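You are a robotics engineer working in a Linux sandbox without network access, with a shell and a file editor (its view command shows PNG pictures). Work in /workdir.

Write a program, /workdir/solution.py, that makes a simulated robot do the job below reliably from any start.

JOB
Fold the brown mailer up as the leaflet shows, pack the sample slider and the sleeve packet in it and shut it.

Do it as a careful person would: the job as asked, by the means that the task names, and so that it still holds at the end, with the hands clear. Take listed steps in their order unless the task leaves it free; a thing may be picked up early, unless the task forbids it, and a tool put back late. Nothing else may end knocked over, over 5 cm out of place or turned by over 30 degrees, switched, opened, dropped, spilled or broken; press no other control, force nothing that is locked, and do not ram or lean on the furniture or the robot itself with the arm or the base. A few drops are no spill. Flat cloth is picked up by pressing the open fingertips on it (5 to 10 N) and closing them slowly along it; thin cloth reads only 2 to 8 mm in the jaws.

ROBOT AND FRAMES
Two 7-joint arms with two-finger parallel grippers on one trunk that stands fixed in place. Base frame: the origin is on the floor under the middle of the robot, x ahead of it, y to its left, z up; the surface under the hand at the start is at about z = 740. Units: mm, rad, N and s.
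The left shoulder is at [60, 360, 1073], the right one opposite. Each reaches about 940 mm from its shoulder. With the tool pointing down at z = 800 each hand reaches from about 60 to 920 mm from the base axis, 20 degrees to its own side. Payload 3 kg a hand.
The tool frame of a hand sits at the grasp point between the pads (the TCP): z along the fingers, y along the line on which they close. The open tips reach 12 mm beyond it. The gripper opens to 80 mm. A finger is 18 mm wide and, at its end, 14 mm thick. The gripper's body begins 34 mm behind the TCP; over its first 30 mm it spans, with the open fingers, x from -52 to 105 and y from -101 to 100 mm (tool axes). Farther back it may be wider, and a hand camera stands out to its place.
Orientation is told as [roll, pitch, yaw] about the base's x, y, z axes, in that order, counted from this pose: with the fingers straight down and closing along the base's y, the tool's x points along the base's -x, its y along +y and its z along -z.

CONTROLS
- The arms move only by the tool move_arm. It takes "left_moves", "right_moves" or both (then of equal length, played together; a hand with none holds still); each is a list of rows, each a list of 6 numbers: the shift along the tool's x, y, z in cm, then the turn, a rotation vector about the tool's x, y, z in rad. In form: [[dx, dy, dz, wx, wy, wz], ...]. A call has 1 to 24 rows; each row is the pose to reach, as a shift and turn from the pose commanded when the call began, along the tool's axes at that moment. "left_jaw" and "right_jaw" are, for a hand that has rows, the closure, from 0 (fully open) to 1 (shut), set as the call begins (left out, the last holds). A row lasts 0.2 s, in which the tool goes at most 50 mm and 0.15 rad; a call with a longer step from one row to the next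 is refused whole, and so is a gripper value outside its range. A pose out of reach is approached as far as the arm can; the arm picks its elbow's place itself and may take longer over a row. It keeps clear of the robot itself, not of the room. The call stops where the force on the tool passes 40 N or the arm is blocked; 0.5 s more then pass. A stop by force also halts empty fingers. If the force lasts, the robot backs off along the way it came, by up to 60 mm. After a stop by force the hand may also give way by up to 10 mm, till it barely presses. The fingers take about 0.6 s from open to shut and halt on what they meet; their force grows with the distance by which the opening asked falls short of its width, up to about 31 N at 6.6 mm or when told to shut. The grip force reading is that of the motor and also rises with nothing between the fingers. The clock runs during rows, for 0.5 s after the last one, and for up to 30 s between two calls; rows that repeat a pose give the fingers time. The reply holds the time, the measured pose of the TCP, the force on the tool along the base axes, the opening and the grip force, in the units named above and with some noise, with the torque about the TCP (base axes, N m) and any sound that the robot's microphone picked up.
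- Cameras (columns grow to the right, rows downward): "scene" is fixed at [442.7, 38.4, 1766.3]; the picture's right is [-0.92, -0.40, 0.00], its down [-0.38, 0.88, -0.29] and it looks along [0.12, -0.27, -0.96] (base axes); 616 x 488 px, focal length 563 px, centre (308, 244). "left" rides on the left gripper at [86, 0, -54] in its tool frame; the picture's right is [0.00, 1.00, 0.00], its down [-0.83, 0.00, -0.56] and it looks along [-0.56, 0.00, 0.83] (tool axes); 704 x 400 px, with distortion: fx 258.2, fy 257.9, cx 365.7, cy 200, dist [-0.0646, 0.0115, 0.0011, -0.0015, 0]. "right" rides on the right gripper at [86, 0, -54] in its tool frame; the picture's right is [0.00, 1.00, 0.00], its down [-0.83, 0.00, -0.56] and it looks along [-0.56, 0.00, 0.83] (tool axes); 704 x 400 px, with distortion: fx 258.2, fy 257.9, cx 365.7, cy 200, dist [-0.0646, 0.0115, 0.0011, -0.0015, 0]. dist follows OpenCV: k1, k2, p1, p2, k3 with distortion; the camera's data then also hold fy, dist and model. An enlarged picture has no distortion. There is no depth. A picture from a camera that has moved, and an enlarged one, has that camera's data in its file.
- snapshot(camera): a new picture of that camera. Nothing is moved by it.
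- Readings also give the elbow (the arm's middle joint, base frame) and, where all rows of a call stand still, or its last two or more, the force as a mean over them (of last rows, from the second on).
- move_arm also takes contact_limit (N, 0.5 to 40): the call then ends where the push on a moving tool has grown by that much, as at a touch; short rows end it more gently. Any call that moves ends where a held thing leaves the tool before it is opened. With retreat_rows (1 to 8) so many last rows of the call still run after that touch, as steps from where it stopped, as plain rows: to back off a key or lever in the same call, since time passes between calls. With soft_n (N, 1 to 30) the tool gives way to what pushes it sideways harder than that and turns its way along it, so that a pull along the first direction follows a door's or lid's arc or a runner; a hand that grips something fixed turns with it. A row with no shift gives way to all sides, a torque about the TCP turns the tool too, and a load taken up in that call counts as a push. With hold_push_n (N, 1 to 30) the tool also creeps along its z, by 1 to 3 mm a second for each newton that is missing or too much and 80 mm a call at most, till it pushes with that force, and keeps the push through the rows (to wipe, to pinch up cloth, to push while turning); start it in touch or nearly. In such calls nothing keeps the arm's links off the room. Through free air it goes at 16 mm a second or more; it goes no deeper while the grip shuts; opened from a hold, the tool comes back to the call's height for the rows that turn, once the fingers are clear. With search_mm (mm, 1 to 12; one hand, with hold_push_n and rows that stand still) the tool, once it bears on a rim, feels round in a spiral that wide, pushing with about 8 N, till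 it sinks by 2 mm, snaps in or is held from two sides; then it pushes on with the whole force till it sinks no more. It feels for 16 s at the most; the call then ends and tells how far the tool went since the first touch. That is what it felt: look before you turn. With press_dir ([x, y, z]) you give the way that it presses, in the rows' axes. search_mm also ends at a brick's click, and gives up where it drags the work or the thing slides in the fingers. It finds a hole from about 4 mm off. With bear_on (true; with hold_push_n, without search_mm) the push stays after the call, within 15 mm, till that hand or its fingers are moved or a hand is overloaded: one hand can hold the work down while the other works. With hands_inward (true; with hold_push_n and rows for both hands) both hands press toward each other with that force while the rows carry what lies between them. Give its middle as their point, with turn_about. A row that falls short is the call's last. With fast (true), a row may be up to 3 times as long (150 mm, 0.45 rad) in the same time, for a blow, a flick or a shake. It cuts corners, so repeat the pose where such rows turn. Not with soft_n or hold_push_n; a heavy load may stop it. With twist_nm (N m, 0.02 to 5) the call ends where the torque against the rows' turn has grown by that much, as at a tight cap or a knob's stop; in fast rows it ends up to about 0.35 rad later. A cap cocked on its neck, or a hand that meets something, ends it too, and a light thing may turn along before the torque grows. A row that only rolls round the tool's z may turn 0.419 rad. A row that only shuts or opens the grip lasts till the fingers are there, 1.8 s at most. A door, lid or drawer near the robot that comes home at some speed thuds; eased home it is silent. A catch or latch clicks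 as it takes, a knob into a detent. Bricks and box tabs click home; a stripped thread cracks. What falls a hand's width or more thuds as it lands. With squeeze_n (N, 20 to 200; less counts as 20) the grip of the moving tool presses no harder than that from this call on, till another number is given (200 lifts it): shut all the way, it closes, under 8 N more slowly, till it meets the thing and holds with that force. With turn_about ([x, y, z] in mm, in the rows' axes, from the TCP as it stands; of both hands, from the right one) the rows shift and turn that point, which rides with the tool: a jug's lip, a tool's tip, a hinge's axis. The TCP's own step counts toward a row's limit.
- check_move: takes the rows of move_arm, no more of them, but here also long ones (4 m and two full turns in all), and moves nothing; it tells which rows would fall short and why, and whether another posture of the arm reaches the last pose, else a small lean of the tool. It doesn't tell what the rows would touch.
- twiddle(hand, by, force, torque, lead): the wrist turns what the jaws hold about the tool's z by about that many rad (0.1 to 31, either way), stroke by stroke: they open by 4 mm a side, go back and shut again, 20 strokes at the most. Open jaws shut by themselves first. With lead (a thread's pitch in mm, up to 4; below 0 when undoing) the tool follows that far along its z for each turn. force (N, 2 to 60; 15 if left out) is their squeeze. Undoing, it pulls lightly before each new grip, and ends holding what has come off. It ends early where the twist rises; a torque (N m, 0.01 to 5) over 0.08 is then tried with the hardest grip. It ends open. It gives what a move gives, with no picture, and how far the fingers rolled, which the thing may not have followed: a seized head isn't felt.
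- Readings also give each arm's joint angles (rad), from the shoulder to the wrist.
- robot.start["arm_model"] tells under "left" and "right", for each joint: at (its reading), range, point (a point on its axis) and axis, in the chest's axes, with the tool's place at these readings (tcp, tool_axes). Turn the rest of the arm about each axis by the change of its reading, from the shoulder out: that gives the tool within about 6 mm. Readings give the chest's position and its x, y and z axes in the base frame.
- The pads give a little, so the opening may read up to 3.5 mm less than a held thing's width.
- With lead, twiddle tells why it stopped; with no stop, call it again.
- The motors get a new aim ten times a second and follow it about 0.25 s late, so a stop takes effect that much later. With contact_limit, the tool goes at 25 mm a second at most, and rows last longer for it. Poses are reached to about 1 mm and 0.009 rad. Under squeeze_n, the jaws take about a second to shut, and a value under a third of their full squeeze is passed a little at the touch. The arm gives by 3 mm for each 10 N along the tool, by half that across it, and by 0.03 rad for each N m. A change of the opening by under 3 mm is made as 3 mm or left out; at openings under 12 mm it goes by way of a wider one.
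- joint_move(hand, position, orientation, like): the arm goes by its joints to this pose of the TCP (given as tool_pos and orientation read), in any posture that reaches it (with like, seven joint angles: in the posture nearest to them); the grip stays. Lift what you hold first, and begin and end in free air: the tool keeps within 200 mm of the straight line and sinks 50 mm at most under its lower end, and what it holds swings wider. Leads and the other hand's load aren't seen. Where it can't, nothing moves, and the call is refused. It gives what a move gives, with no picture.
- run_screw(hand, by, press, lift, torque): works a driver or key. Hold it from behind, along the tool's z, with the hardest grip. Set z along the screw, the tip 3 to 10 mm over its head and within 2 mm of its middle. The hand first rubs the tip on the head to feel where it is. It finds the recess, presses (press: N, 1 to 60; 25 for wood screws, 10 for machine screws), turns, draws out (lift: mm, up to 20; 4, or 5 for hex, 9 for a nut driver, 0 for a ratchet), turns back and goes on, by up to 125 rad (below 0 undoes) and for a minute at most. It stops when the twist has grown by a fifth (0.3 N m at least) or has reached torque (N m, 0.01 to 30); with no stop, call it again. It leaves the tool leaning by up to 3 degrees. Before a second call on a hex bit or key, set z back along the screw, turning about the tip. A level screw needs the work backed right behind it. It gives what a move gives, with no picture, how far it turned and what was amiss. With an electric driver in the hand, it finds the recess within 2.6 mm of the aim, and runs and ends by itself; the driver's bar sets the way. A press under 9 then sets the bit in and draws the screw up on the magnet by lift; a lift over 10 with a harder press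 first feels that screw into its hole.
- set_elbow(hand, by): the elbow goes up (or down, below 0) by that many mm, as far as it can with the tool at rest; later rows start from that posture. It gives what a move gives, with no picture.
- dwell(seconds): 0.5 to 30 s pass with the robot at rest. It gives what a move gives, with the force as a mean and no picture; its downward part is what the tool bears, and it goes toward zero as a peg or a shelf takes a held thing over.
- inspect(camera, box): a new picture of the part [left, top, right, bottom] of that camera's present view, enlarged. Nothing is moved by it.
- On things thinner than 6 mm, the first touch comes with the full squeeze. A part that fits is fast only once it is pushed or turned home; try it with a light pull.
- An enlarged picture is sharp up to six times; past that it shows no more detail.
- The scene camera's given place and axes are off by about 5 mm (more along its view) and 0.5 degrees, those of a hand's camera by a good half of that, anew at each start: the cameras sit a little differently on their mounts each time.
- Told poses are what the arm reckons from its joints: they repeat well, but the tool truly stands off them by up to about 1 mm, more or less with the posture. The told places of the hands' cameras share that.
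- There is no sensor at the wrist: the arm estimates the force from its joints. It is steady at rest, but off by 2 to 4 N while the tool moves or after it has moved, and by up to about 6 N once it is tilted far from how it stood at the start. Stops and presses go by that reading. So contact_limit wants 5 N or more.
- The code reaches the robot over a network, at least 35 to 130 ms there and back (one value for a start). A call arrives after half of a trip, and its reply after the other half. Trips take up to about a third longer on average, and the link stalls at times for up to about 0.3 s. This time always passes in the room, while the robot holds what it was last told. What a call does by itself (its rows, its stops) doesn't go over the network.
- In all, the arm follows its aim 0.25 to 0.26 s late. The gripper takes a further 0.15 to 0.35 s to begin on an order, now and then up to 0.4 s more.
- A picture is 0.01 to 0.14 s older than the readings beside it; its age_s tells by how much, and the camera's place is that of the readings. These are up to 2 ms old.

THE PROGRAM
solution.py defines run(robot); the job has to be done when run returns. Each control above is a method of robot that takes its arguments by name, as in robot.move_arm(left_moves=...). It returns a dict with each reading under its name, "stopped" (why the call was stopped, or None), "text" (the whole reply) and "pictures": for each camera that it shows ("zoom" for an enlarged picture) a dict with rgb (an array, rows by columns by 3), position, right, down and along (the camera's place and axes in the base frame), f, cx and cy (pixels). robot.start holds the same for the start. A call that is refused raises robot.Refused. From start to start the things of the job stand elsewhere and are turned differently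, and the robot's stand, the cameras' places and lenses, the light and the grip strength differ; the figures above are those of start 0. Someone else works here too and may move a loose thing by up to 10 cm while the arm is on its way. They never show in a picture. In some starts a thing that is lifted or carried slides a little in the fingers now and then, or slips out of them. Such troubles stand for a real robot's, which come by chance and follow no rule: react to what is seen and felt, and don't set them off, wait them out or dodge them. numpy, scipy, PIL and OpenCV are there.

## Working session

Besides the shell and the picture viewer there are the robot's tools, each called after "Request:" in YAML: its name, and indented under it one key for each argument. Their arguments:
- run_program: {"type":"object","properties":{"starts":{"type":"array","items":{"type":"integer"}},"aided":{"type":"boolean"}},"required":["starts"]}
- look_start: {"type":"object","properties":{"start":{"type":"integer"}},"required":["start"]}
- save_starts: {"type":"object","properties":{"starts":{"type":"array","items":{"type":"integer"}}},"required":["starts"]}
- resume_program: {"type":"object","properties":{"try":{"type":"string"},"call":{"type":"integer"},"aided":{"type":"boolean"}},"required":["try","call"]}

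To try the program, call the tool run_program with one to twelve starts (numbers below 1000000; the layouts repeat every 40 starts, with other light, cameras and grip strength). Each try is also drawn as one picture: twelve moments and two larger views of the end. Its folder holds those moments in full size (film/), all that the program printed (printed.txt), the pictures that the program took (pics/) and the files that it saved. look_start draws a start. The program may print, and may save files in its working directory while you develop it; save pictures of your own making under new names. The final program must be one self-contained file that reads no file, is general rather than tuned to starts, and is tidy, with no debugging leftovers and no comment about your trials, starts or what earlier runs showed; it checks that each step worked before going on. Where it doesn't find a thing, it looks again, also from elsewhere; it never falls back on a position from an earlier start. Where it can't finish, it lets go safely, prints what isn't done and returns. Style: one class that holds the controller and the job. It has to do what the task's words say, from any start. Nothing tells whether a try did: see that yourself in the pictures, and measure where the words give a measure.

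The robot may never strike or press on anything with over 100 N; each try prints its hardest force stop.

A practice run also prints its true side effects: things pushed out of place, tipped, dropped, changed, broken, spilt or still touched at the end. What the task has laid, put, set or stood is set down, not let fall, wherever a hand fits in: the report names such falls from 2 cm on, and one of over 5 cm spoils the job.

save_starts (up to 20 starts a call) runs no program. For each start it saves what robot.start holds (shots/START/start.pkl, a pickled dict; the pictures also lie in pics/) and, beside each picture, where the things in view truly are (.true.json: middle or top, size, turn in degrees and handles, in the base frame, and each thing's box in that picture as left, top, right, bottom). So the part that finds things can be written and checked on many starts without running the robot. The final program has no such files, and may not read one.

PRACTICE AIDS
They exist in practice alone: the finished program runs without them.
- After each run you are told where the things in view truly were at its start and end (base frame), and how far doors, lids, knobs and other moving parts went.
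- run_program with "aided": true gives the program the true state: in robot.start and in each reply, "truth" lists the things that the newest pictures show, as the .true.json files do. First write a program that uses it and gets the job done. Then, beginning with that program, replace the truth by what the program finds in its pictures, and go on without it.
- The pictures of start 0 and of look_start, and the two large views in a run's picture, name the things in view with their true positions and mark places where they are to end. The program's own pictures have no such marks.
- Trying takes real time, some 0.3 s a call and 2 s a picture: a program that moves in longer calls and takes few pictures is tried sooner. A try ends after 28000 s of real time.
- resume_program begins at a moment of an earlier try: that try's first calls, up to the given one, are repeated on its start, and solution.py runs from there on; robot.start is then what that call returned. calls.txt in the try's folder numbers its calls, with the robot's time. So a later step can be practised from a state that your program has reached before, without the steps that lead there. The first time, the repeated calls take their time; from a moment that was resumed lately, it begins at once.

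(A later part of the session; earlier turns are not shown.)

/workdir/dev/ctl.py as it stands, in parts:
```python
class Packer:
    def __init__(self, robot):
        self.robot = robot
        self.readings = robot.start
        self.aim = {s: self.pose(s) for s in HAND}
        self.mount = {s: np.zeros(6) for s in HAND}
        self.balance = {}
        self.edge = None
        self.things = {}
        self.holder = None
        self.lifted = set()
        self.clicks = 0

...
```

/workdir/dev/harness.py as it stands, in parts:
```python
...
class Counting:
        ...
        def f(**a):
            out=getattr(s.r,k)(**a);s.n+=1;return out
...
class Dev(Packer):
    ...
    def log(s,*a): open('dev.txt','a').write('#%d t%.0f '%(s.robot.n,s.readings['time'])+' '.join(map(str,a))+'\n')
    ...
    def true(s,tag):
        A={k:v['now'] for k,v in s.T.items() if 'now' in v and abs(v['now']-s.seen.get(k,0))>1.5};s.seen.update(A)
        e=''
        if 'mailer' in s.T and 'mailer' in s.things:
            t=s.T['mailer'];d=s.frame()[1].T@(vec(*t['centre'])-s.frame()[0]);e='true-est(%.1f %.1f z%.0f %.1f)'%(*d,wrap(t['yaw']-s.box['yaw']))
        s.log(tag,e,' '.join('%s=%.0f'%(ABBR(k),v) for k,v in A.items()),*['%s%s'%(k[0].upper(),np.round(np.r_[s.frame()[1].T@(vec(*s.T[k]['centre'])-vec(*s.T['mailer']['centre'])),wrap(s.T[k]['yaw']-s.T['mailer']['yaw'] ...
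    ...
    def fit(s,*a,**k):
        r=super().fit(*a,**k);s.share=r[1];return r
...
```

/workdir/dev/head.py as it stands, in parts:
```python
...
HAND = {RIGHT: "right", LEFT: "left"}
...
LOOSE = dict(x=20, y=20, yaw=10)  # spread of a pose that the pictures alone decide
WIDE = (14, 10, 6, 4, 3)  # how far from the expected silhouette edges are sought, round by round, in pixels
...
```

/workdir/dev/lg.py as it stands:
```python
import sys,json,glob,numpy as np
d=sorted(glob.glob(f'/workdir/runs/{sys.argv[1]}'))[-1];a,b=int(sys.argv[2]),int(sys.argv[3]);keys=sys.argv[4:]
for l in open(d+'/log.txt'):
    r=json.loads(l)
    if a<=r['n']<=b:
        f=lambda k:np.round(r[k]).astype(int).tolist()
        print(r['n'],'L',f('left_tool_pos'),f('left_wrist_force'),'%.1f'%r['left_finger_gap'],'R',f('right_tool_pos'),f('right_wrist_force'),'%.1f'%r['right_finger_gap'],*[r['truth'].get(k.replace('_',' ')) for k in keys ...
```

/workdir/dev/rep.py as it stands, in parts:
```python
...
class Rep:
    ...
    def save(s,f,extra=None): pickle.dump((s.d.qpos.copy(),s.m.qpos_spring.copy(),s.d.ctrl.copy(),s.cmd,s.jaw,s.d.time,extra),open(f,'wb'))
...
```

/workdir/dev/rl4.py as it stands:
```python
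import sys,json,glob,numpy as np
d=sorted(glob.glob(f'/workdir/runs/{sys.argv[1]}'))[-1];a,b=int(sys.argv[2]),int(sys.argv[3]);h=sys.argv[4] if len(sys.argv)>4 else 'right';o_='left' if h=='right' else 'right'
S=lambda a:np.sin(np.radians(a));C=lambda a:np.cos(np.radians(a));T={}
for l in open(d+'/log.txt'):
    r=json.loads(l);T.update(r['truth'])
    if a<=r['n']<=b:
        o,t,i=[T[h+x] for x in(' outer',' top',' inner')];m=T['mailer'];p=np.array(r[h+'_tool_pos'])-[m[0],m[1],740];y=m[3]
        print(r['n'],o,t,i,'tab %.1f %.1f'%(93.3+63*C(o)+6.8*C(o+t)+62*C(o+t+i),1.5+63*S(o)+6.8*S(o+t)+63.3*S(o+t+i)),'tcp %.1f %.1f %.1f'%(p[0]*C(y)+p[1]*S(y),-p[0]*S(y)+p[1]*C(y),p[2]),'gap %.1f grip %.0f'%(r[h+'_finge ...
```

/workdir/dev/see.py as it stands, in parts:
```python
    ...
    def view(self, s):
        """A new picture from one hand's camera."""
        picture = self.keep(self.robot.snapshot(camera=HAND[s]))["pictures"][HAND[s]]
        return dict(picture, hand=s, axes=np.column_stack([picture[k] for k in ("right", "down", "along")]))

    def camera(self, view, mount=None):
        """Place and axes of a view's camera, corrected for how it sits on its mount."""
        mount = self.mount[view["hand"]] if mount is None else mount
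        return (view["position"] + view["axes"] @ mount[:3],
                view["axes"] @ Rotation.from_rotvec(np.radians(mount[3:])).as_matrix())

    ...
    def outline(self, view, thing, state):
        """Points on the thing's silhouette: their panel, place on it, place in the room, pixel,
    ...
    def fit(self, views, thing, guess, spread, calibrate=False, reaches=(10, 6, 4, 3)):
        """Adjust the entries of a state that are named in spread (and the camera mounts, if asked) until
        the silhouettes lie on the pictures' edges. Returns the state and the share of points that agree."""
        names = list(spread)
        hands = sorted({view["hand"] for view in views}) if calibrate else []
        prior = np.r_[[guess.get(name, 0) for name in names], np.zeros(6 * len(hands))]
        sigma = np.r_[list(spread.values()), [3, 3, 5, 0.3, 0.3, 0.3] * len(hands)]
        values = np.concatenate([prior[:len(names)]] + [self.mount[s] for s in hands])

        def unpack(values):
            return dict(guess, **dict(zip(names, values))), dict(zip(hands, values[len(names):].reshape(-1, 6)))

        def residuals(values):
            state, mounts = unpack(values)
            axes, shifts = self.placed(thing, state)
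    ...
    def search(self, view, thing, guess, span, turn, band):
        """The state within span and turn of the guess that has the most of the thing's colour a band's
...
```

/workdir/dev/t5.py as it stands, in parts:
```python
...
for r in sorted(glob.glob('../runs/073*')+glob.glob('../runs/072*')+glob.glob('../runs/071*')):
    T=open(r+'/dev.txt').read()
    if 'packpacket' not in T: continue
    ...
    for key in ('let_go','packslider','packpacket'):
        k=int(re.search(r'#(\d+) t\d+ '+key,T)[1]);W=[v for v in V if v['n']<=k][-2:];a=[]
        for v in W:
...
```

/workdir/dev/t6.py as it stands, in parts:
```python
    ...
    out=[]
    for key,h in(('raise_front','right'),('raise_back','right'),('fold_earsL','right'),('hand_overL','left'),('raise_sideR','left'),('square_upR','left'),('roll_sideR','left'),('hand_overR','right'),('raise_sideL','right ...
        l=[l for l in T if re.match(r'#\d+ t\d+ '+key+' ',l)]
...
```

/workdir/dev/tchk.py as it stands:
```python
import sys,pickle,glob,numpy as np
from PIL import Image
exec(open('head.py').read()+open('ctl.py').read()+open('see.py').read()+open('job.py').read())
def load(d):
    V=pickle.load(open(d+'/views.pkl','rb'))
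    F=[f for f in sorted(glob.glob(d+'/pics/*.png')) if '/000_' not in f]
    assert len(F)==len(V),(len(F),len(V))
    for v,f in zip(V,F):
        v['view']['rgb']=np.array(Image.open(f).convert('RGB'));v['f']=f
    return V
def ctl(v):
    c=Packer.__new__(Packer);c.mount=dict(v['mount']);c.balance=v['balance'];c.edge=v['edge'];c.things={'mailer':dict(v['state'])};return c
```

View /tmp/a.png

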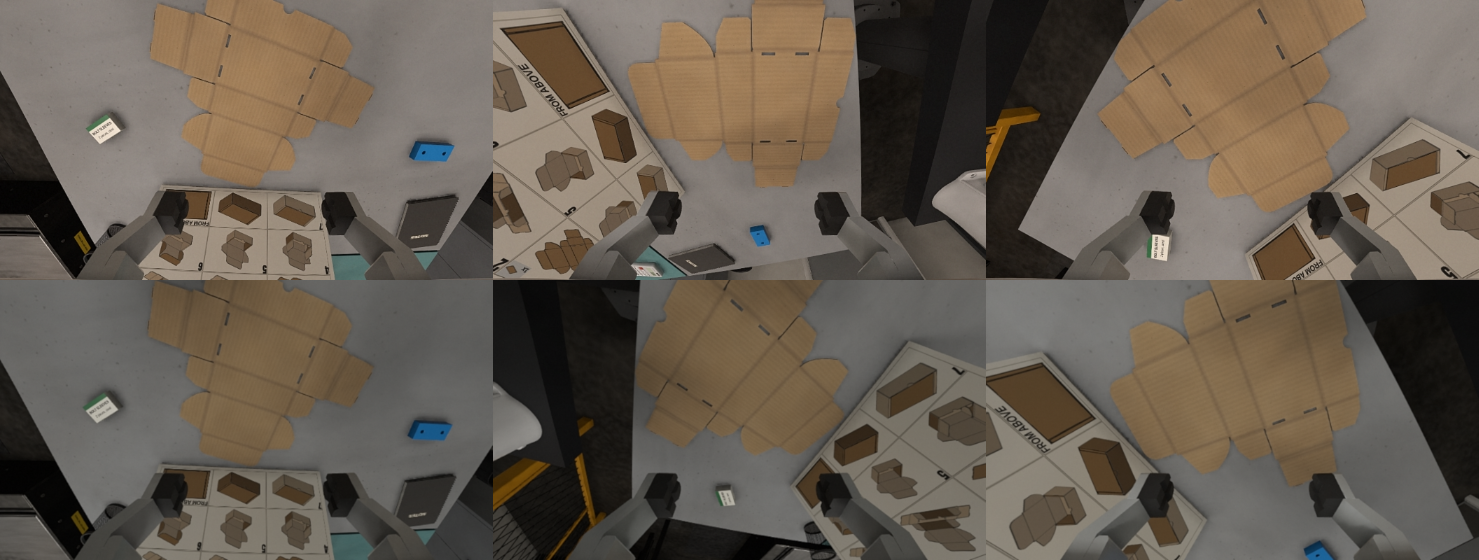

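```bash
cd /workdir/dev; nproc; cat > t8.py <<'P'
from tchk import *
from multiprocessing import Pool
import time
cv2.setNumThreads(1)
def job(r):
    V=load(r);out=[]
    for reaches,pert in (((10,6,4,3,3),0),((20,20,14,10,6,4,3,3),0),((20,20,14,10,6,4,3,3),1),((20,20,14,10,6,4,3,3),2)):
        c=ctl(V[2]);views=[v['view'] for v in V[2:8]]
        rng=np.random.default_rng(pert+len(r)+int(r.split('start')[1]))
        if pert:
            m={s:rng.normal(size=6)*[2,2,3,.3,.3,.3] for s in HAND};views=[dict(v,position=c.camera(v,m[v['hand']])[0],axes=c.camera(v,m[v['hand']])[1]) for v in views]
        t=time.time();state,sh=c.fit(views, "mailer", c.box, LOOSE, calibrate=True, reaches=reaches);t=time.time()-t
        T=V[7]['truth']['mailer']
        out.append('%.2f(%.1f,%.1f)'%(min(c.fit([view], "mailer", state, dict(x=0.1), reaches=(3,))[1] for view in views),state['x']-T['centre'][0],state['y']-T['centre'][1]))
        if not pert: mm=dict(c.mount)
    return r[-11:]+' '+' '.join(out)+' %.1fs '%t+str(np.round(mm[1],1))+str(np.round(mm[-1],1))
R=sorted(glob.glob('../runs/075*')+glob.glob('../runs/073*'))
for l in Pool(4).map(job,R): print(l)
P
OMP_NUM_THREADS=1 python t8.py
```

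```text
2
/073_start0 0.95(-0.2,-1.0) 0.95(-0.2,-1.0) 0.93(-0.3,-0.9) 0.94(-0.3,-1.1) 7.9s [ 2.3  0.8 -4.6 -0.2  0.2 -0.2][ 0.1 -0.1  3.3 -0.1  0.   0.2]
073_start10 0.94(-0.8,0.3) 0.94(-0.8,0.3) 0.94(-0.5,0.3) 0.93(-0.8,0.4) 8.6s [ 1.1  0.8 -2.6  0.   0.1  0.1][0.6 0.2 3.6 0.4 0.2 0. ]
073_start12 0.95(-0.1,0.2) 0.95(-0.1,0.2) 0.96(-0.0,0.2) 0.95(-0.2,-0.1) 8.8s [ 0.9  0.7  2.2  0.  -0.3 -0.1][ 0.3 -1.8 -3.2 -0.1 -0.  -0.1]
073_start15 0.98(0.3,0.2) 0.99(0.3,0.2) 0.98(0.1,-0.1) 0.98(0.3,0.2) 7.8s [-1.4  2.9 -0.3  0.1  0.1  0. ][-0.2  0.1  1.2 -0.1 -0.2 -0.2]
073_start17 0.98(-1.6,-0.4) 0.98(-1.6,-0.4) 0.98(-1.5,-0.2) 0.98(-1.5,-0.0) 7.6s [ 1.   0.  -2.7  0.2  0.1  0. ][-0.6 -1.3  3.9  0.   0.1  0. ]
073_start19 0.96(-0.2,0.0) 0.96(-0.2,-0.0) 0.95(-0.2,0.1) 0.96(-0.2,-0.1) 8.1s [-0.3 -2.1  0.1 -0.1 -0.2 -0.1][-0.1 -0.9  3.   0.1 -0.1 -0. ]
073_start21 0.79(0.1,1.3) 0.79(0.1,1.3) 0.87(0.6,0.9) 0.82(0.6,0.4) 8.7s [-0.4  0.4 -2.7  0.  -0.2 -0. ][ 0.4  3.5  3.8 -0.2  0.  -0.1]
073_start22 0.94(0.8,0.2) 0.94(0.7,0.2) 0.92(0.8,0.1) 0.92(0.9,0.3) 8.3s [-0.9 -2.   0.9  0.2  0.  -0. ][-0.5 -0.8 -0.2 -0.1 -0.1  0.1]
073_start23 0.95(0.7,0.8) 0.95(0.7,0.8) 0.91(0.7,1.1) 0.94(0.7,0.7) 7.5s [-0.3  1.5  3.  -0.2  0.2 -0.2][-1.9 -3.4 -2.5 -0.1 -0.3  0.2]
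073_start26 0.96(-0.2,0.6) 0.95(-0.2,0.6) 0.96(-0.1,0.3) 0.91(-0.0,0.5) 7.9s [-0.6 -2.2  2.8  0.1  0.1  0.1][-0.6 -1.8  4.9  0.1 -0.   0.1]
073_start27 0.92(0.6,1.7) 0.92(0.5,1.7) 0.89(0.5,1.5) 0.88(0.6,1.6) 8.2s [ 0.1 -0.3 -0.2  0.2 -0.1  0.1][-1.6  2.  -2.1 -0.   0.1 -0.1]
073_start39 0.94(-0.1,-0.3) 0.94(-0.1,-0.3) 0.94(-0.0,-0.3) 0.94(0.0,-0.0) 6.3s [ 4.2 -1.2  0.9 -0.   0.2  0.1][ 1.7  1.1 -2.4 -0.   0.  -0. ]
075_start19 0.96(-0.2,-0.1) 0.96(-0.2,-0.1) 0.96(-0.2,0.0) 0.96(-0.2,-0.2) 7.3s [-0.4 -2.2  0.  -0.1 -0.2 -0.1][-0.2 -0.8  3.   0.1 -0.1 -0. ]
075_start22 0.96(0.7,0.2) 0.96(0.7,0.2) 0.94(0.8,0.1) 0.92(0.9,0.4) 7.9s [-1.1 -1.9  0.8  0.2  0.1  0. ][-0.9 -1.  -0.3 -0.1 -0.1  0.1]
075_start28 0.79(-0.5,0.9) 0.79(-0.5,0.9) 0.75(-0.5,0.8) 0.86(-0.3,0.8) 7.4s [-1.9 -0.2  2.2  0.  -0.1  0.2][ 0.2 -0.6  2.5  0.  -0.  -0.1]
/075_start3 0.99(1.5,-1.2) 0.99(1.5,-1.2) 0.99(1.5,-1.2) 0.99(1.5,-1.4) 7.4s [ 0.1 -1.7 -4.   0.2  0.1  0.2][-0.5  1.7  0.6 -0.3  0.1 -0.1]
075_start30 0.98(-0.2,-0.4) 0.98(-0.2,-0.4) 0.98(-0.3,-0.3) 0.95(-0.3,-0.6) 4.8s [-2.8  1.4 -2.1 -0.1 -0.   0.1][-2.1 -2.2  1.6  0.1 -0.1 -0.1]
075_start31 0.97(-0.8,1.4) 0.97(-0.8,1.4) 0.96(-0.6,1.2) 0.94(-1.0,1.3) 5.6s [ 0.7  1.2 -1.2  0.1 -0.1  0.2][-0.2  0.4 -1.2  0.1 -0.1 -0.4]
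075_start33 0.95(-0.8,-0.5) 0.95(-0.8,-0.5) 0.95(-0.9,-0.2) 0.89(-0.6,-0.8) 5.3s [ 0.9  0.1 -2.6  0.1  0.   0.2][-0.6  2.1 -3.  -0.2 -0.1 -0.2]
075_start34 0.99(0.4,-1.5) 0.99(0.4,-1.5) 0.98(0.4,-1.8) 0.99(0.3,-1.1) 4.8s [-3.   0.3 -4.2 -0.1 -0.   0.1][-0.9 -1.   0.7  0.  -0.   0. ]
075_start35 0.47(2.3,-0.6) 0.46(2.3,-0.5) 0.29(-0.9,-0.5) 0.40(2.3,-0.5) 5.5s [ 0.1 -0.6 -0.4 -0.   0.1 -0. ][ 0.2  1.9  3.  -0.2  0.2  0.2]
075_start37 0.91(0.9,-1.2) 0.92(1.0,-1.2) 0.92(1.0,-1.1) 0.91(0.9,-1.2) 3.7s [ 1.4 -1.   2.5  0.1  0.  -0.1][-1.  -2.5  2.  -0.1 -0.2 -0. ]
```

```bash
cd /workdir/dev; cat > t9.py <<'P'
from tchk import *
V=load('../runs/075_start35');ims=[]
c=ctl(V[2]);T=V[7]['truth']['mailer'];true=dict(x=T['centre'][0],y=T['centre'][1],yaw=T['yaw']);print(true)
for v in V[:16]:
    w=v['view'];st,sh=c.fit([w],'mailer',true,LOOSE,reaches=WIDE)
    print(w['hand'],np.round(w['position']),w.get('age_s'),round(w['f'],1),round(w['cx'],1),np.round([st['x']-true['x'],st['y']-true['y'],st['yaw']-true['yaw']],2),round(sh,2))
for v in V[5:8]:
    w=v['view'];im=w['rgb'].copy();px=c.outline(w,'mailer',true)[3]
    for p in px: cv2.circle(im,tuple(np.round(p).astype(int).tolist()),0,(255,0,0))
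    ims.append(im)
Image.fromarray(np.hstack(ims[1:])).save('/tmp/a.png')
P
python t9.py; sed -n 1,22p ../runs/075_start35/calls.txt | tr '\n' '|'; python - <<'P'
import json
for l in list(open('/workdir/runs/075_start35/log.txt'))[:21]:
    r=json.loads(l);print(r['n'],r['time'],r['left_tool_pos'],r['left_orientation'],r['left_joint angles'])
P
```

```text
{'x': 487.0, 'y': -76.0, 'yaw': -109.0}
1 [ 341. -220. 1303.] 0.026 258.2 365.7 [ 3.56 -2.08 -0.3 ] 1.0
-1 [ 339.  221. 1303.] 0.023 258.2 365.7 [-3.74 -5.9  -0.07] 1.0
1 [ 468.  -98. 1120.] 0.032 258.2 365.7 [ 2.83 -1.14 -0.31] 1.0
1 [ 507. -212. 1071.] 0.042 258.2 365.7 [ 3.2  -0.58 -0.32] 0.99
1 [ 531.  -79. 1040.] 0.038 258.2 365.7 [ 2.52 -1.01 -0.29] 1.0
-1 [ 466.  -99. 1120.] 0.03 258.2 365.7 [-1.68 -2.72 -0.12] 0.99
-1 [ 506.   15. 1071.] 0.019 258.2 365.7 [-2.9  -1.29 -0.18] 0.99
-1 [ 530. -118. 1041.] 0.036 258.2 365.7 [-0.14 -1.37 -0.13] 0.95
1 [ 341. -220. 1303.] 0.024 258.2 365.7 [ 3.45 -2.15 -0.29] 1.0
-1 [ 340.  220. 1304.] 0.047 258.2 365.7 [-3.79 -6.49 -0.07] 1.0
1 [ 468.  -99. 1120.] 0.031 258.2 365.7 [ 2.7  -1.16 -0.29] 1.0
1 [ 508. -212. 1070.] 0.03 258.2 365.7 [ 3.35 -0.24 -0.3 ] 0.99
1 [ 531.  -79. 1040.] 0.027 258.2 365.7 [ 2.53 -0.85 -0.29] 0.99
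-1 [ 467.  -98. 1120.] 0.042 258.2 365.7 [-1.35 -2.78 -0.12] 0.99
-1 [ 505.   15. 1071.] 0.051 258.2 365.7 [-3.06 -1.35 -0.16] 0.99
-1 [ 530. -118. 1040.] 0.048 258.2 365.7 [-0.11 -1.75 -0.14] 0.96
1 1.7 s joint_move|2 3.6 s joint_move|3 4.5 s move_arm|4 4.6 s snapshot|5 4.7 s snapshot|6 8.2 s move_arm|7 10.5 s move_arm|8 10.6 s snapshot|9 13.6 s move_arm|10 13.7 s snapshot|11 18.0 s move_arm|12 18.1 s snapshot|13 20.7 s move_arm|14 24.5 s move_arm|15 24.5 s snapshot|16 27.5 s move_arm|17 27.6 s snapshot|18 31.9 s move_arm|19 32.0 s snapshot|20 35.4 s move_arm|21 39.6 s move_arm|22 39.7 s snapshot|0 0.0 [585.9, 145.9, 980.1] [0.0, 0.002, 0.0] [0.3, 0.164, 0.087, 2.107, -0.017, 0.873, 0.398]
1 1.7 [585.8, 145.8, 980.0] [0.0, 0.002, -0.002] [0.302, 0.164, 0.087, 2.107, -0.017, 0.873, 0.398]
2 3.6 [419.3, 220.1, 1240.2] [-0.002, 0.1, -0.002] [-0.204, -0.529, 0.412, 2.089, 0.22, 1.642, 0.148]
3 4.5 [419.7, 220.1, 1240.0] [-0.002, 0.101, -0.002] [-0.206, -0.527, 0.414, 2.087, 0.22, 1.646, 0.15]
6 8.2 [400.0, 400.1, 1150.0] [-0.001, -0.003, -0.004] [-0.298, -0.702, 0.143, 2.505, 0.096, 1.332, -0.215]
7 10.5 [399.9, 400.1, 1150.0] [0.002, -0.004, -0.004] [-0.298, -0.703, 0.145, 2.506, 0.094, 1.332, -0.213]
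9 13.6 [400.0, 400.0, 1149.9] [0.002, -0.004, -0.004] [-0.298, -0.703, 0.145, 2.506, 0.094, 1.332, -0.213]
11 18.0 [400.0, 400.0, 1149.9] [0.002, -0.004, -0.004] [-0.298, -0.703, 0.145, 2.506, 0.094, 1.332, -0.213]
13 20.7 [400.2, 400.0, 1149.8] [0.002, -0.002, -0.004] [-0.298, -0.703, 0.143, 2.506, 0.094, 1.332, -0.213]
14 24.5 [542.4, -98.4, 1051.5] [0.003, 0.173, 0.004] [0.19, 0.565, 0.71, 1.447, -0.234, 1.375, 0.904]
16 27.5 [534.5, -63.7, 1013.5] [0.002, 0.036, -1.222] [-0.038, 0.497, 0.904, 1.745, -0.442, 1.147, -0.215]
18 31.9 [573.0, -67.3, 963.4] [0.0, 0.298, 0.874] [0.147, 0.552, 0.567, 1.693, 0.016, 0.986, 1.511]
20 35.4 [399.1, 399.9, 1149.1] [-0.004, 0.002, 0.0] [-0.265, -0.7, 0.115, 2.506, 0.08, 1.333, -0.195]
21 39.6 [419.5, 220.0, 1240.1] [0.002, 0.103, 0.002] [-0.175, -0.52, 0.394, 2.086, 0.208, 1.644, 0.168]
24 42.8 [399.3, 400.3, 1149.8] [-0.002, -0.002, -0.002] [-0.271, -0.702, 0.12, 2.508, 0.082, 1.332, -0.201]
25 45.1 [399.7, 400.0, 1149.9] [0.002, -0.002, -0.001] [-0.271, -0.702, 0.122, 2.506, 0.08, 1.33, -0.197]
27 48.2 [399.6, 399.9, 1149.9] [0.002, -0.002, -0.001] [-0.271, -0.702, 0.122, 2.506, 0.08, 1.33, -0.197]
29 52.6 [399.7, 400.0, 1149.9] [0.002, -0.002, -0.001] [-0.271, -0.702, 0.122, 2.506, 0.08, 1.33, -0.197]
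31 55.3 [399.8, 399.8, 1149.7] [0.0, -0.002, -0.001] [-0.271, -0.7, 0.122, 2.506, 0.08, 1.33, -0.197]
32 59.0 [542.0, -98.4, 1051.4] [-0.002, 0.176, 0.0] [0.206, 0.557, 0.686, 1.449, -0.215, 1.372, 0.888]
34 62.1 [534.0, -64.6, 1013.3] [0.004, 0.035, -1.222] [-0.016, 0.482, 0.874, 1.751, -0.422, 1.136, -0.225]
```

View /tmp/a.png

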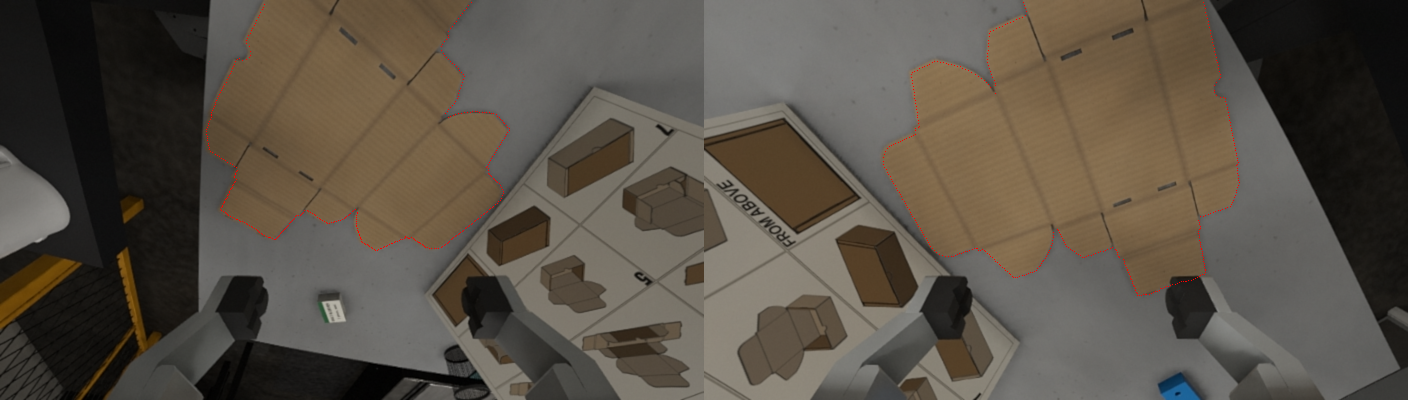

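```bash
cd /workdir/dev; cat > t10.py <<'P'
import sys,pickle,glob,re,numpy as np
from PIL import Image
from multiprocessing import Pool
import tchk
def variant(sig):
    s=open('head.py').read()+open('ctl.py').read()+open('see.py').read()+open('job.py').read()
    s=s.replace('view["axes"] @ Rotation.from_rotvec(np.radians(mount[3:])).as_matrix())','Rotation.from_rotvec(np.radians([*mount[6:],0])).as_matrix() @ view["axes"] @ Rotation.from_rotvec(np.radians(mount[3:6])).as_matrix())')
    s=s.replace('np.zeros(6','np.zeros(8').replace('reshape(-1, 6)','reshape(-1, 8)').replace('[3, 3, 5, 0.3, 0.3, 0.3]',repr(sig))
    g={};exec(s,g);return g
VAR=[variant([3,3,5,.3,.3,.3,1e-3,1e-3]),variant([3,3,5,.3,.3,.3,.2,.2])]
tchk.cv2.setNumThreads(1)
def job(r):
    V=tchk.load(r);T=open(r+'/dev.txt').read();res=[]
    for g in VAR:
        c=g['Packer'].__new__(g['Packer']);v=V[2];c.mount={s:np.zeros(8) for s in(1,-1)};c.balance=v['balance'];c.edge=v['edge'];c.things={'mailer':dict(v['state'])}
        views=[v['view'] for v in V[2:8]];L=g['LOOSE']
        state,sh=c.fit(views, "mailer", c.box, L, calibrate=True, reaches=(10,6,4,3,3))
        t=V[7]['truth']['mailer'];e=[min(c.fit([view], "mailer", state, dict(x=0.1), reaches=(3,))[1] for view in views),state['x']-t['centre'][0],state['y']-t['centre'][1]]
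        for key,k in(('fold_earsL',1),('fold_earsR',1),('let_go',2),('turn_boxL',2)):
            m=re.search(r'#(\d+) t\d+ '+key,T)
            if not m: e+=[np.nan]*2;continue
            i=max(i for i,v in enumerate(V) if v['n']<=int(m[1]));guess=V[i+1]['state'];t=V[i]['truth']['mailer']
            sp=dict({name: 2 for name in g['LOOKS']["mailer"][0] if name != "floor"}, **L)
            st,_=c.fit([v['view'] for v in V[i+1-k:i+1]],'mailer',guess,sp,reaches=(6,4,3));e+=[st['x']-t['centre'][0],st['y']-t['centre'][1]]
        res.append(e)
    return res
R=sorted(glob.glob('../runs/075*')+glob.glob('../runs/073*'))
A=np.array(Pool(2).map(job,R));np.set_printoptions(precision=2,suppress=True,linewidth=150)
for k in range(len(VAR)): print('mean',np.nanmean(A[:,k],0));print('sd  ',np.nanstd(A[:,k],0));print('max ',np.nanmax(np.abs(A[:,k]),0),'min share',A[:,k,0].min())
P
time OMP_NUM_THREADS=1 python t10.py
```

```text
multiprocessing.pool.RemoteTraceback: 
"""
Traceback (most recent call last):
  File "/workdir/dev/t10.py", line 22, in job
    i=max(i for i,v in enumerate(V) if v['n']<=int(m[1]));guess=V[i+1]['state'];t=V[i]['truth']['mailer']
                                                                ~^^^^^
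IndexError: list index out of range
"""

The above exception was the direct cause of the following exception:

Traceback (most recent call last):
  File "/workdir/dev/t10.py", line 28, in <module>
    A=np.array(Pool(2).map(job,R));np.set_printoptions(precision=2,suppress=True,linewidth=150)
               ~~~~~~~~~~~^^^^^^^
IndexError: list index out of range

real	1m48.252s
user	3m19.532s
sys	0m2.074s
```

```bash
cd /workdir/dev; sed -i "s/guess=V\[i+1\]\['state'\]/guess=V[min(i+1,len(V)-1)]['state']/" t10.py; time OMP_NUM_THREADS=1 python t10.py
```

```text
mean [ 0.92  0.12  0.03 -0.03 -0.96  0.59  0.58  0.19 -0.35  0.35 -0.38]
sd   [0.11 0.84 0.84 0.79 1.22 1.   1.51 0.59 1.09 0.56 1.22]
max  [0.99 2.33 1.74 1.88 3.81 2.07 4.15 1.47 2.3  1.13 2.5 ] min share 0.48130841121495327
mean [ 0.97  0.17 -0.01  0.07 -0.98  0.62  0.77  0.22 -0.27  0.37 -0.31]
sd   [0.02 0.63 0.68 0.77 1.2  0.89 0.79 0.63 0.79 0.54 0.91]
max  [0.99 1.31 1.78 1.62 3.92 2.39 2.08 1.19 1.91 1.33 1.95] min share 0.9370629370629371
real	1m54.578s
user	3m21.188s
sys	0m2.161s
```

```bash
cd /workdir/dev; sed -e 's/^VAR=.*/VAR=[variant([3,3,5,.3,.3,.3,.2,.2]),variant([2,2,3,.3,.3,.3,.12,.12])]/' -e "s/V\[2:8\]/V[0 if g is VAR[0] else 2:8]/" t10.py > t11.py; echo "print(np.c_[[int(r.split('start')[1]) for r in R],A[:,0,4],A[:,1,4],A[:,0,6],A[:,1,6]].T)" >> t11.py; time OMP_NUM_THREADS=1 python t11.py
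```

```text
mean [ 0.97  0.16 -0.04  0.06 -0.97  0.58  0.77  0.2  -0.26  0.37 -0.35]
sd   [0.02 0.64 0.61 0.79 1.2  0.93 0.8  0.65 0.78 0.54 0.87]
max  [0.99 1.28 1.38 1.65 3.8  2.61 2.04 1.36 1.74 1.31 1.94] min share 0.9396751740139211
mean [ 0.97  0.13 -0.01  0.04 -0.97  0.58  0.76  0.18 -0.27  0.36 -0.32]
sd   [0.02 0.65 0.73 0.76 1.24 0.94 0.87 0.64 0.83 0.53 0.97]
max  [0.99 1.47 1.85 1.74 4.07 2.41 2.26 1.14 2.08 1.37 2.1 ] min share 0.9393939393939394
[[ 0.   10.   12.   15.   17.   19.   21.   22.   23.   26.   27.   39.   19.   22.   28.    3.   30.   31.   33.   34.   35.   37.  ]
 [-1.59 -0.12  0.01 -1.   -0.6  -2.39 -0.6  -1.8  -0.86 -0.55  1.33 -0.97 -1.48 -1.93 -0.12 -3.8   0.41  1.07 -0.82 -2.45   nan -2.2 ]
 [-1.71 -0.35  0.25 -1.33 -0.85 -2.2  -0.46 -1.78 -0.64 -0.4   1.23 -1.03 -1.38 -1.85  0.11 -4.07  0.32  1.21 -0.81 -2.51   nan -2.17]
 [ 0.4   0.84  0.54  1.59  0.37 -0.58  1.11  1.65  0.79  0.92  2.04 -0.14 -0.7   1.57  1.78 -0.01  1.6   1.72 -0.12  0.39   nan  0.39]
 [-0.1   0.76  0.91  1.33  0.18 -0.4   1.5   1.72  0.55  1.01  2.26 -0.18 -0.61  1.6   1.75 -0.37  1.45  2.08 -0.28  0.4    nan  0.32]]
real	1m54.660s
user	3m23.:00s
sys	0m1.800s
```

```bash
cd /workdir; python dev/rl4.py 075_start28 264 278 left; grep -A3 -B1 "#270" runs/075_start28/dev.txt | cut -c1-200; python dev/rl4.py 073_start23 245 253 left; sed -n 266,274p runs/075_start28/calls.txt
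```

```text
264 89.7 71.2 102.7 tab 80.3 3.8 tcp -89.6 -1.0 37.2 gap 12.7 grip 18 [2 4 2] [-2 -3  9] f 89.8 b 88.2
265 89.7 69.6 107.5 tab 83.8 3.7 tcp -90.5 -1.1 37.2 gap 11.4 grip 17 [ 0 -1  3] [-1 -3  9] f 89.8 b 88.2
266 89.7 78.6 101.7 tab 87.0 2.6 tcp -91.3 -1.1 37.1 gap 11.1 grip 18 [ 0 -1  3] [ 1 -2  6] f 89.5 b 88.2
267 89.7 78.2 102.1 tab 87.0 2.6 tcp -91.5 -1.2 36.9 gap 11.6 grip 21 [ 0 -3  2] [ 0 -2  8] f 89.5 b 88.2
268 90.1 80.3 100.1 tab 87.0 2.3 tcp -91.1 -0.9 36.2 gap 9.4 grip 20 [2 2 3] [ 1 -2  8] f 89.7 b 89.1
269 90.1 80.3 100.1 tab 87.0 2.3 tcp -91.1 -0.9 36.2 gap 9.4 grip 20 [1 2 3] [ 1 -3 10] f 89.7 b 89.1
270 89.6 82.5 96.8 tab 85.8 2.1 tcp -89.9 -0.0 37.0 gap 15.3 grip 0 [ 0 -2  2] [ 1 -2  3] f 90.5 b 89.3
271 89.7 83.0 97.4 tab 87.0 2.1 tcp -89.8 -0.0 36.9 gap 9.8 grip 4 [ 0 -1  2] [ 0 -1  2] f 90.6 b 89.3
272 90.2 89.0 91.5 tab 87.0 1.3 tcp -90.4 0.1 31.0 gap 9.6 grip 4 [-3  1 20] [0 1 1] f 90.3 b 89.3
273 89.6 89.0 91.4 tab 86.9 1.4 tcp -90.7 -0.3 35.2 gap 9.8 grip 4 [ 0 -1  3] [ 1 -3  2] f 90.4 b 89.3
274 90.4 89.2 91.2 tab 86.9 1.3 tcp -90.2 0.4 31.2 gap 9.6 grip 4 [-3  1 22] [0 2 4] f 90.4 b 89.4
275 89.6 89.2 91.2 tab 86.9 1.3 tcp -90.8 -0.5 35.5 gap 9.8 grip 4 [ 0 -1  2] [-1 -3  4] f 90.4 b 89.4
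276 89.5 89.2 90.1 tab 85.8 1.4 tcp -90.7 -0.3 35.7 gap 23.7 grip 0 [ 0 -2  3] [ 0 -2  3] f 90.4 b 89.4
277 89.6 89.2 90.1 tab 85.8 1.4 tcp -193.1 -0.5 141.5 gap 23.7 grip 0 [ 2 -2 -1] [ 0 -2  3] f 90.5 b 89.4
278 89.6 89.2 90.1 tab 85.8 1.4 tcp -193.1 -0.4 141.4 gap 23.7 grip 0 [ 1 -2 -1] [-2 -1  3] f 90.5 b 89.4
#268 t507   ! heard: click, click
#270 t510   ! stopped in row 2 (right hand): the force on the tool passed its limit at 40 N (the readings are from after the stop); the commanded pose is now the measured one
#283 t529 roll_sideL Rtop~81(88) Rinner~99(91) Ltop~81(89) Linner~99(90) sh0.55 true-est(-4.0 -0.1 z6 0.6) Ltop=89 Linner=90 Louter=90
#293 t543 let_go Rtop~81(88) Rinner~99(91) Ltop~81(89) Linner~99(90) sh0.97 true-est(-0.9 -0.6 z1 -0.2) 
#301 t559 pick_up slider true-est(-0.9 -0.6 z1 -0.2) 
245 89.0 87.5 77.6 tab 70.6 4.0 tcp -85.4 0.2 36.8 gap 19.9 grip 15 [-2 -3  2] [-3  5  8] f 89.8 b 88.3
246 89.1 78.2 91.2 tab 75.3 4.0 tcp -87.2 -0.1 36.9 gap 16.4 grip 15 [-3  1  3] [-2  0 10] f 89.8 b 88.3
247 89.6 70.8 104.0 tab 81.3 3.8 tcp -89.1 0.0 37.4 gap 12.1 grip 23 [1 4 2] [-3  0  9] f 89.8 b 88.3
248 89.7 76.4 103.8 tab 86.9 2.8 tcp -90.5 -0.8 36.7 gap 10.1 grip 20 [-1 -2  1] [0 5 0] f 87.7 b 88.3
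249 89.8 75.5 104.7 tab 86.9 2.9 tcp -90.2 -0.7 36.6 gap 10.9 grip 22 [ 0 -6  2] [1 7 0] f 87.8 b 88.3
250 89.8 74.4 105.8 tab 87.0 3.1 tcp -90.5 -0.5 36.7 gap 11.7 grip 23 [ 0 -4  2] [-1  8  0] f 87.9 b 88.3
251 89.7 80.7 99.6 tab 86.9 2.3 tcp -90.0 -0.5 36.5 gap 9.4 grip 17 [0 1 2] [0 4 0] f 88.5 b 88.3
252 89.7 80.7 99.6 tab 86.9 2.3 tcp -90.1 -0.6 36.1 gap 9.4 grip 18 [1 1 1] [-2  1 12] f 88.8 b 88.3
253 89.6 80.8 98.5 tab 85.8 2.3 tcp -90.1 -0.8 36.5 gap 15.2 grip 0 [ 0  2 -1] [-1  0 11] f 88.9 b 88.3
266 504.1 s move_arm
267 505.0 s move_arm
268 507.1 s move_arm
269 507.9 s move_arm
270 509.9 s move_arm
271 511.6 s move_arm
272 514.2 s move_arm
273 515.3 s move_arm
274 517.9 s move_arm
```

```bash
cd /workdir; python dev/lg.py 075_start28 276 287 mailer front; grep -h "z[3-9] \|z[0-9][0-9] " runs/07[2345]*/dev.txt | cut -c1-150; grep -ho "^#[0-9]* t[0-9]* [a-zA-Z_]*.* sh0\.[0-6][0-9]" runs/07[35]*/dev.txt | awk '{print $3,$NF}' | sort | awk '{a[$1]=a[$1]" "$2} END{for(k in a)print k,a[k]}'
```

```text
276 L [432, 87, 776] [0, -2, 3] 23.7 R [373, -74, 790] [0, -2, 3] 2.5 [429.0, -4.0, 744.0, -92.0] 90.4
277 L [435, 192, 882] [2, -2, -1] 23.7 R [373, -74, 790] [0, -2, 3] 2.5 [429.0, -1.0, 747.0, -92.0] 90.5
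278 L [435, 192, 881] [1, -2, -1] 23.7 R [372, -73, 790] [-2, -1, 3] 2.5 [429.0, -1.0, 747.0, -92.0] 90.5
279 L [435, 192, 882] [1, -2, -1] 23.7 R [373, -73, 790] [-2, -3, 12] 2.5 [429.0, -1.0, 746.0, -92.0] 90.4
280 L [430, 287, 960] [1, -1, -2] 23.7 R [373, -73, 790] [-1, -3, 12] 2.5 [429.0, -1.0, 746.0, -92.0] 90.4
281 L [350, 175, 1090] [0, -2, -2] 23.7 R [373, -73, 790] [-1, -3, 13] 2.5 [430.0, -1.0, 746.0, -92.0] 90.3
282 L [350, 175, 1090] [0, -2, -2] 80.0 R [373, -73, 790] [-1, -3, 13] 2.5 [430.0, -1.0, 746.0, -92.0] 90.2
284 L [350, 175, 1090] [0, -2, -2] 80.0 R [373, -73, 790] [0, -2, 1] 80.0 [431.0, -3.0, 741.0, -93.0] 90.4
285 L [350, 175, 1090] [0, -2, -2] 80.0 R [315, -71, 834] [1, -1, 1] 80.0 [431.0, -3.0, 741.0, -93.0] 90.4
286 L [350, 176, 1090] [0, -1, 0] 80.0 R [429, -297, 957] [0, -1, 0] 80.0 [431.0, -3.0, 741.0, -93.0] None
287 L [350, 175, 1090] [0, -1, 0] 80.0 R [350, -184, 1090] [-2, -2, 0] 80.0 [431.0, -3.0, 741.0, -93.0] None
#283 t529 roll_sideL Rtop~81(88) Rinner~99(91) Ltop~81(89) Linner~99(90) sh0.55 true-est(-4.0 -0.1 z6 0.6) Ltop=89 Linner=90 Louter=90
hand_overL  sh0.65
roll_sideL  sh0.55 sh0.64 sh0.65 sh0.65 sh0.66 sh0.67 sh0.67 sh0.67 sh0.67 sh0.68 sh0.68 sh0.68 sh0.68 sh0.69 sh0.69 sh0.69 sh0.69
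raise_sideL  sh0.66 sh0.68 sh0.69
raise_back  sh0.57 sh0.69 sh0.69 sh0.69
hand_overR  sh0.59 sh0.64 sh0.67 sh0.69 sh0.69
roll_sideR  sh0.68 sh0.69 sh0.69
fold_earsL  sh0.57 sh0.69 sh0.69 sh0.69
```

```bash
cd /workdir; grep -A14 "packslider" runs/075_start31/dev.txt | cut -c1-170; python dev/lg.py 075_start31 303 313 packet;python dev/lg.py 075_start31 328 335 packet; python dev/lg.py 073_start23 277 284 slider;  python dev/lg.py 073_start23 331 338 packet
```

```text
#304 t553 packslider Rtop~81(88) Rinner~99(91) Ltop~81(89) Linner~99(90) sh0.99 true-est(2.2 -0.0 z1 0.7)  S[-34, 2, 11, 89] P[259, 279, 8, -50]
#310 t565 pick_up packet true-est(2.2 -0.0 z1 0.7) 
#311 t567   ! stopped in row 6 (right hand): the held thing left the tool; the commanded pose is now the measured one
#311 t567 RETRY Setback('the packet slipped out of the fingers') at pack:727 > carry:719 true-est(2.2 -0.0 z1 0.7) 
#332 t596 pick_up packet true-est(2.3 -0.2 z1 0.6) 
#333 t598   ! stopped in row 6 (right hand): the held thing left the tool; the commanded pose is now the measured one
#333 t598 RETRY Setback('the packet slipped out of the fingers') at pack:727 > carry:719 true-est(2.3 -0.2 z1 0.6) 
#354 t628 pick_up packet true-est(2.3 -0.1 z1 0.6) 
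#356 t630     glance True 0.99 true-est(2.3 -0.1 z1 0.6) 
#368 t652 packpacket Rtop~81(88) Rinner~99(91) Ltop~81(89) Linner~99(90) sh1.00 true-est(2.3 -0.0 z1 0.6)  S[-34, 2, 11, 89] P[32, 2, 11, -90]
#394 t702 fold_wingL Rtop~81(88) Rinner~99(91) Lwing~89(91) Ltop~81(89) Linner~99(90) sh1.00 true-est(1.9 -0.2 z1 -0.3) Lwing=91
#420 t754 fold_wingR Rwing~90(91) Rtop~81(88) Rinner~99(91) Ltop~81(89) Linner~99(90) sh0.92 true-est(1.7 -0.5 z1 0.5) Rwing=91
#438 t786 turn_boxL Rtop~81(88) Rinner~99(91) Ltop~81(89) Linner~99(90) sh0.97 true-est(0.5 2.5 z1 -0.0) 
#457 t838   ! stopped in row 2 (left hand): the held thing left the tool; the commanded pose is now the measured one
#473 t868 shut lid~89(91) tuck~90(88) Rtop~81(88) Rinner~99(92) Ltop~81(89) Linner~99(90) sh0.97 true-est(0.3 1.7 z1 0.6) lid=91 tuck=88 back=91 S[-34, 1, 11, -90] P[33, 
303 L [352, 180, 1090] [1, 1, 1] 80.0 R [352, -178, 1090] [0, -1, -2] 79.7 [712.0, -256.0, 749.0, -139.0]
305 L [352, 180, 1090] [1, 0, 1] 80.0 R [712, -256, 849] [-1, -1, -1] 79.7 [712.0, -256.0, 749.0, -139.0]
307 L [352, 180, 1090] [0, 1, 1] 80.0 R [713, -254, 790] [-1, 0, -1] 63.7 [712.0, -256.0, 749.0, -139.0]
308 L [352, 180, 1090] [0, 1, 1] 80.0 R [712, -254, 760] [-1, -2, -1] 63.7 [712.0, -256.0, 749.0, -139.0]
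309 L [352, 180, 1090] [0, 1, 1] 80.0 R [712, -254, 760] [-1, -2, -1] 43.3 [712.0, -255.0, 750.0, -139.0]
310 L [352, 180, 1090] [1, 1, 1] 80.0 R [712, -254, 773] [-1, -1, -2] 43.3 [711.0, -255.0, 762.0, -139.0]
311 L [352, 180, 1090] [0, 0, 1] 80.0 R [608, -253, 772] [-1, 0, -1] 0.0 [663.0, -254.0, 749.0, -146.0]
312 L [352, 180, 1090] [0, 0, 1] 80.0 R [608, -252, 772] [0, 0, -2] 14.0 [663.0, -254.0, 749.0, -146.0]
313 L [352, 180, 1090] [0, 0, 1] 80.0 R [602, -255, 960] [-2, -1, -2] 14.0 [663.0, -254.0, 749.0, -146.0]
329 L [351, 182, 1090] [0, 1, 2] 80.0 R [664, -252, 790] [0, 0, -1] 64.0 [663.0, -254.0, 749.0, -146.0]
330 L [352, 182, 1090] [0, 1, 2] 80.0 R [664, -252, 760] [-1, 0, -1] 64.0 [663.0, -254.0, 749.0, -146.0]
331 L [352, 182, 1090] [0, 1, 2] 80.0 R [664, -252, 760] [-1, 0, -1] 43.3 [663.0, -253.0, 749.0, -146.0]
332 L [352, 182, 1090] [0, 1, 2] 80.0 R [664, -252, 773] [0, -1, -2] 43.3 [663.0, -253.0, 762.0, -146.0]
333 L [352, 182, 1090] [-1, 0, 1] 80.0 R [556, -250, 772] [0, -1, -1] 0.0 [587.0, -253.0, 749.0, -158.0]
334 L [352, 182, 1090] [-1, 0, 1] 80.0 R [555, -250, 772] [0, -1, -2] 14.0 [587.0, -253.0, 749.0, -158.0]
335 L [352, 182, 1090] [0, 1, 1] 80.0 R [548, -252, 960] [0, -2, -3] 14.0 [587.0, -253.0, 749.0, -158.0]
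278 L [604, 333, 791] [0, 0, 0] 63.6 R [351, -181, 1090] [-2, 1, -1] 80.0 [603.0, 332.0, 749.0, -159.0]
279 L [604, 333, 760] [1, -1, 1] 63.6 R [351, -181, 1090] [-2, 2, -1] 80.0 [603.0, 332.0, 749.0, -159.0]
280 L [604, 333, 760] [1, -1, 1] 43.7 R [351, -181, 1090] [-2, 2, -1] 80.0 [603.0, 332.0, 749.0, -160.0]
281 L [604, 333, 773] [2, 0, -2] 43.7 R [351, -181, 1090] [-2, 2, -1] 80.0 [602.0, 332.0, 762.0, -160.0]
282 L [482, 276, 772] [0, 0, -1] 33.5 R [351, -181, 1090] [-1, 2, -1] 80.0 [521.0, 295.0, 749.0, -168.0]
283 L [482, 276, 772] [1, 1, -1] 0.0 R [351, -181, 1090] [-1, 2, -1] 80.0 [521.0, 295.0, 749.0, -168.0]
284 L [482, 276, 772] [0, 1, 0] 14.0 R [351, -181, 1090] [-1, 2, -1] 80.0 [521.0, 295.0, 749.0, -168.0]
332 L [351, 177, 1090] [-1, 1, 1] 80.0 R [539, -297, 790] [-2, 3, 0] 64.0 [538.0, -295.0, 749.0, -125.0]
333 L [351, 177, 1090] [-1, 1, 1] 80.0 R [540, -298, 760] [-1, 2, 0] 64.0 [538.0, -295.0, 749.0, -125.0]
334 L [351, 177, 1090] [-1, 1, 1] 80.0 R [540, -298, 760] [-1, 2, 0] 43.3 [540.0, -297.0, 749.0, -125.0]
335 L [351, 177, 1090] [-1, 1, 1] 80.0 R [540, -297, 773] [-3, 4, -2] 43.3 [540.0, -297.0, 763.0, -125.0]
336 L [351, 177, 1090] [-1, 0, 0] 80.0 R [465, -270, 772] [-2, 1, 0] 0.0 [499.0, -277.0, 749.0, -150.0]
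337 L [351, 177, 1090] [-1, 0, 0] 80.0 R [465, -270, 772] [-1, 1, -1] 14.0 [499.0, -278.0, 749.0, -150.0]
338 L [351, 177, 1090] [-1, 0, 0] 80.0 R [458, -273, 960] [-1, 1, -2] 14.0 [499.0, -278.0, 749.0, -150.0]
```

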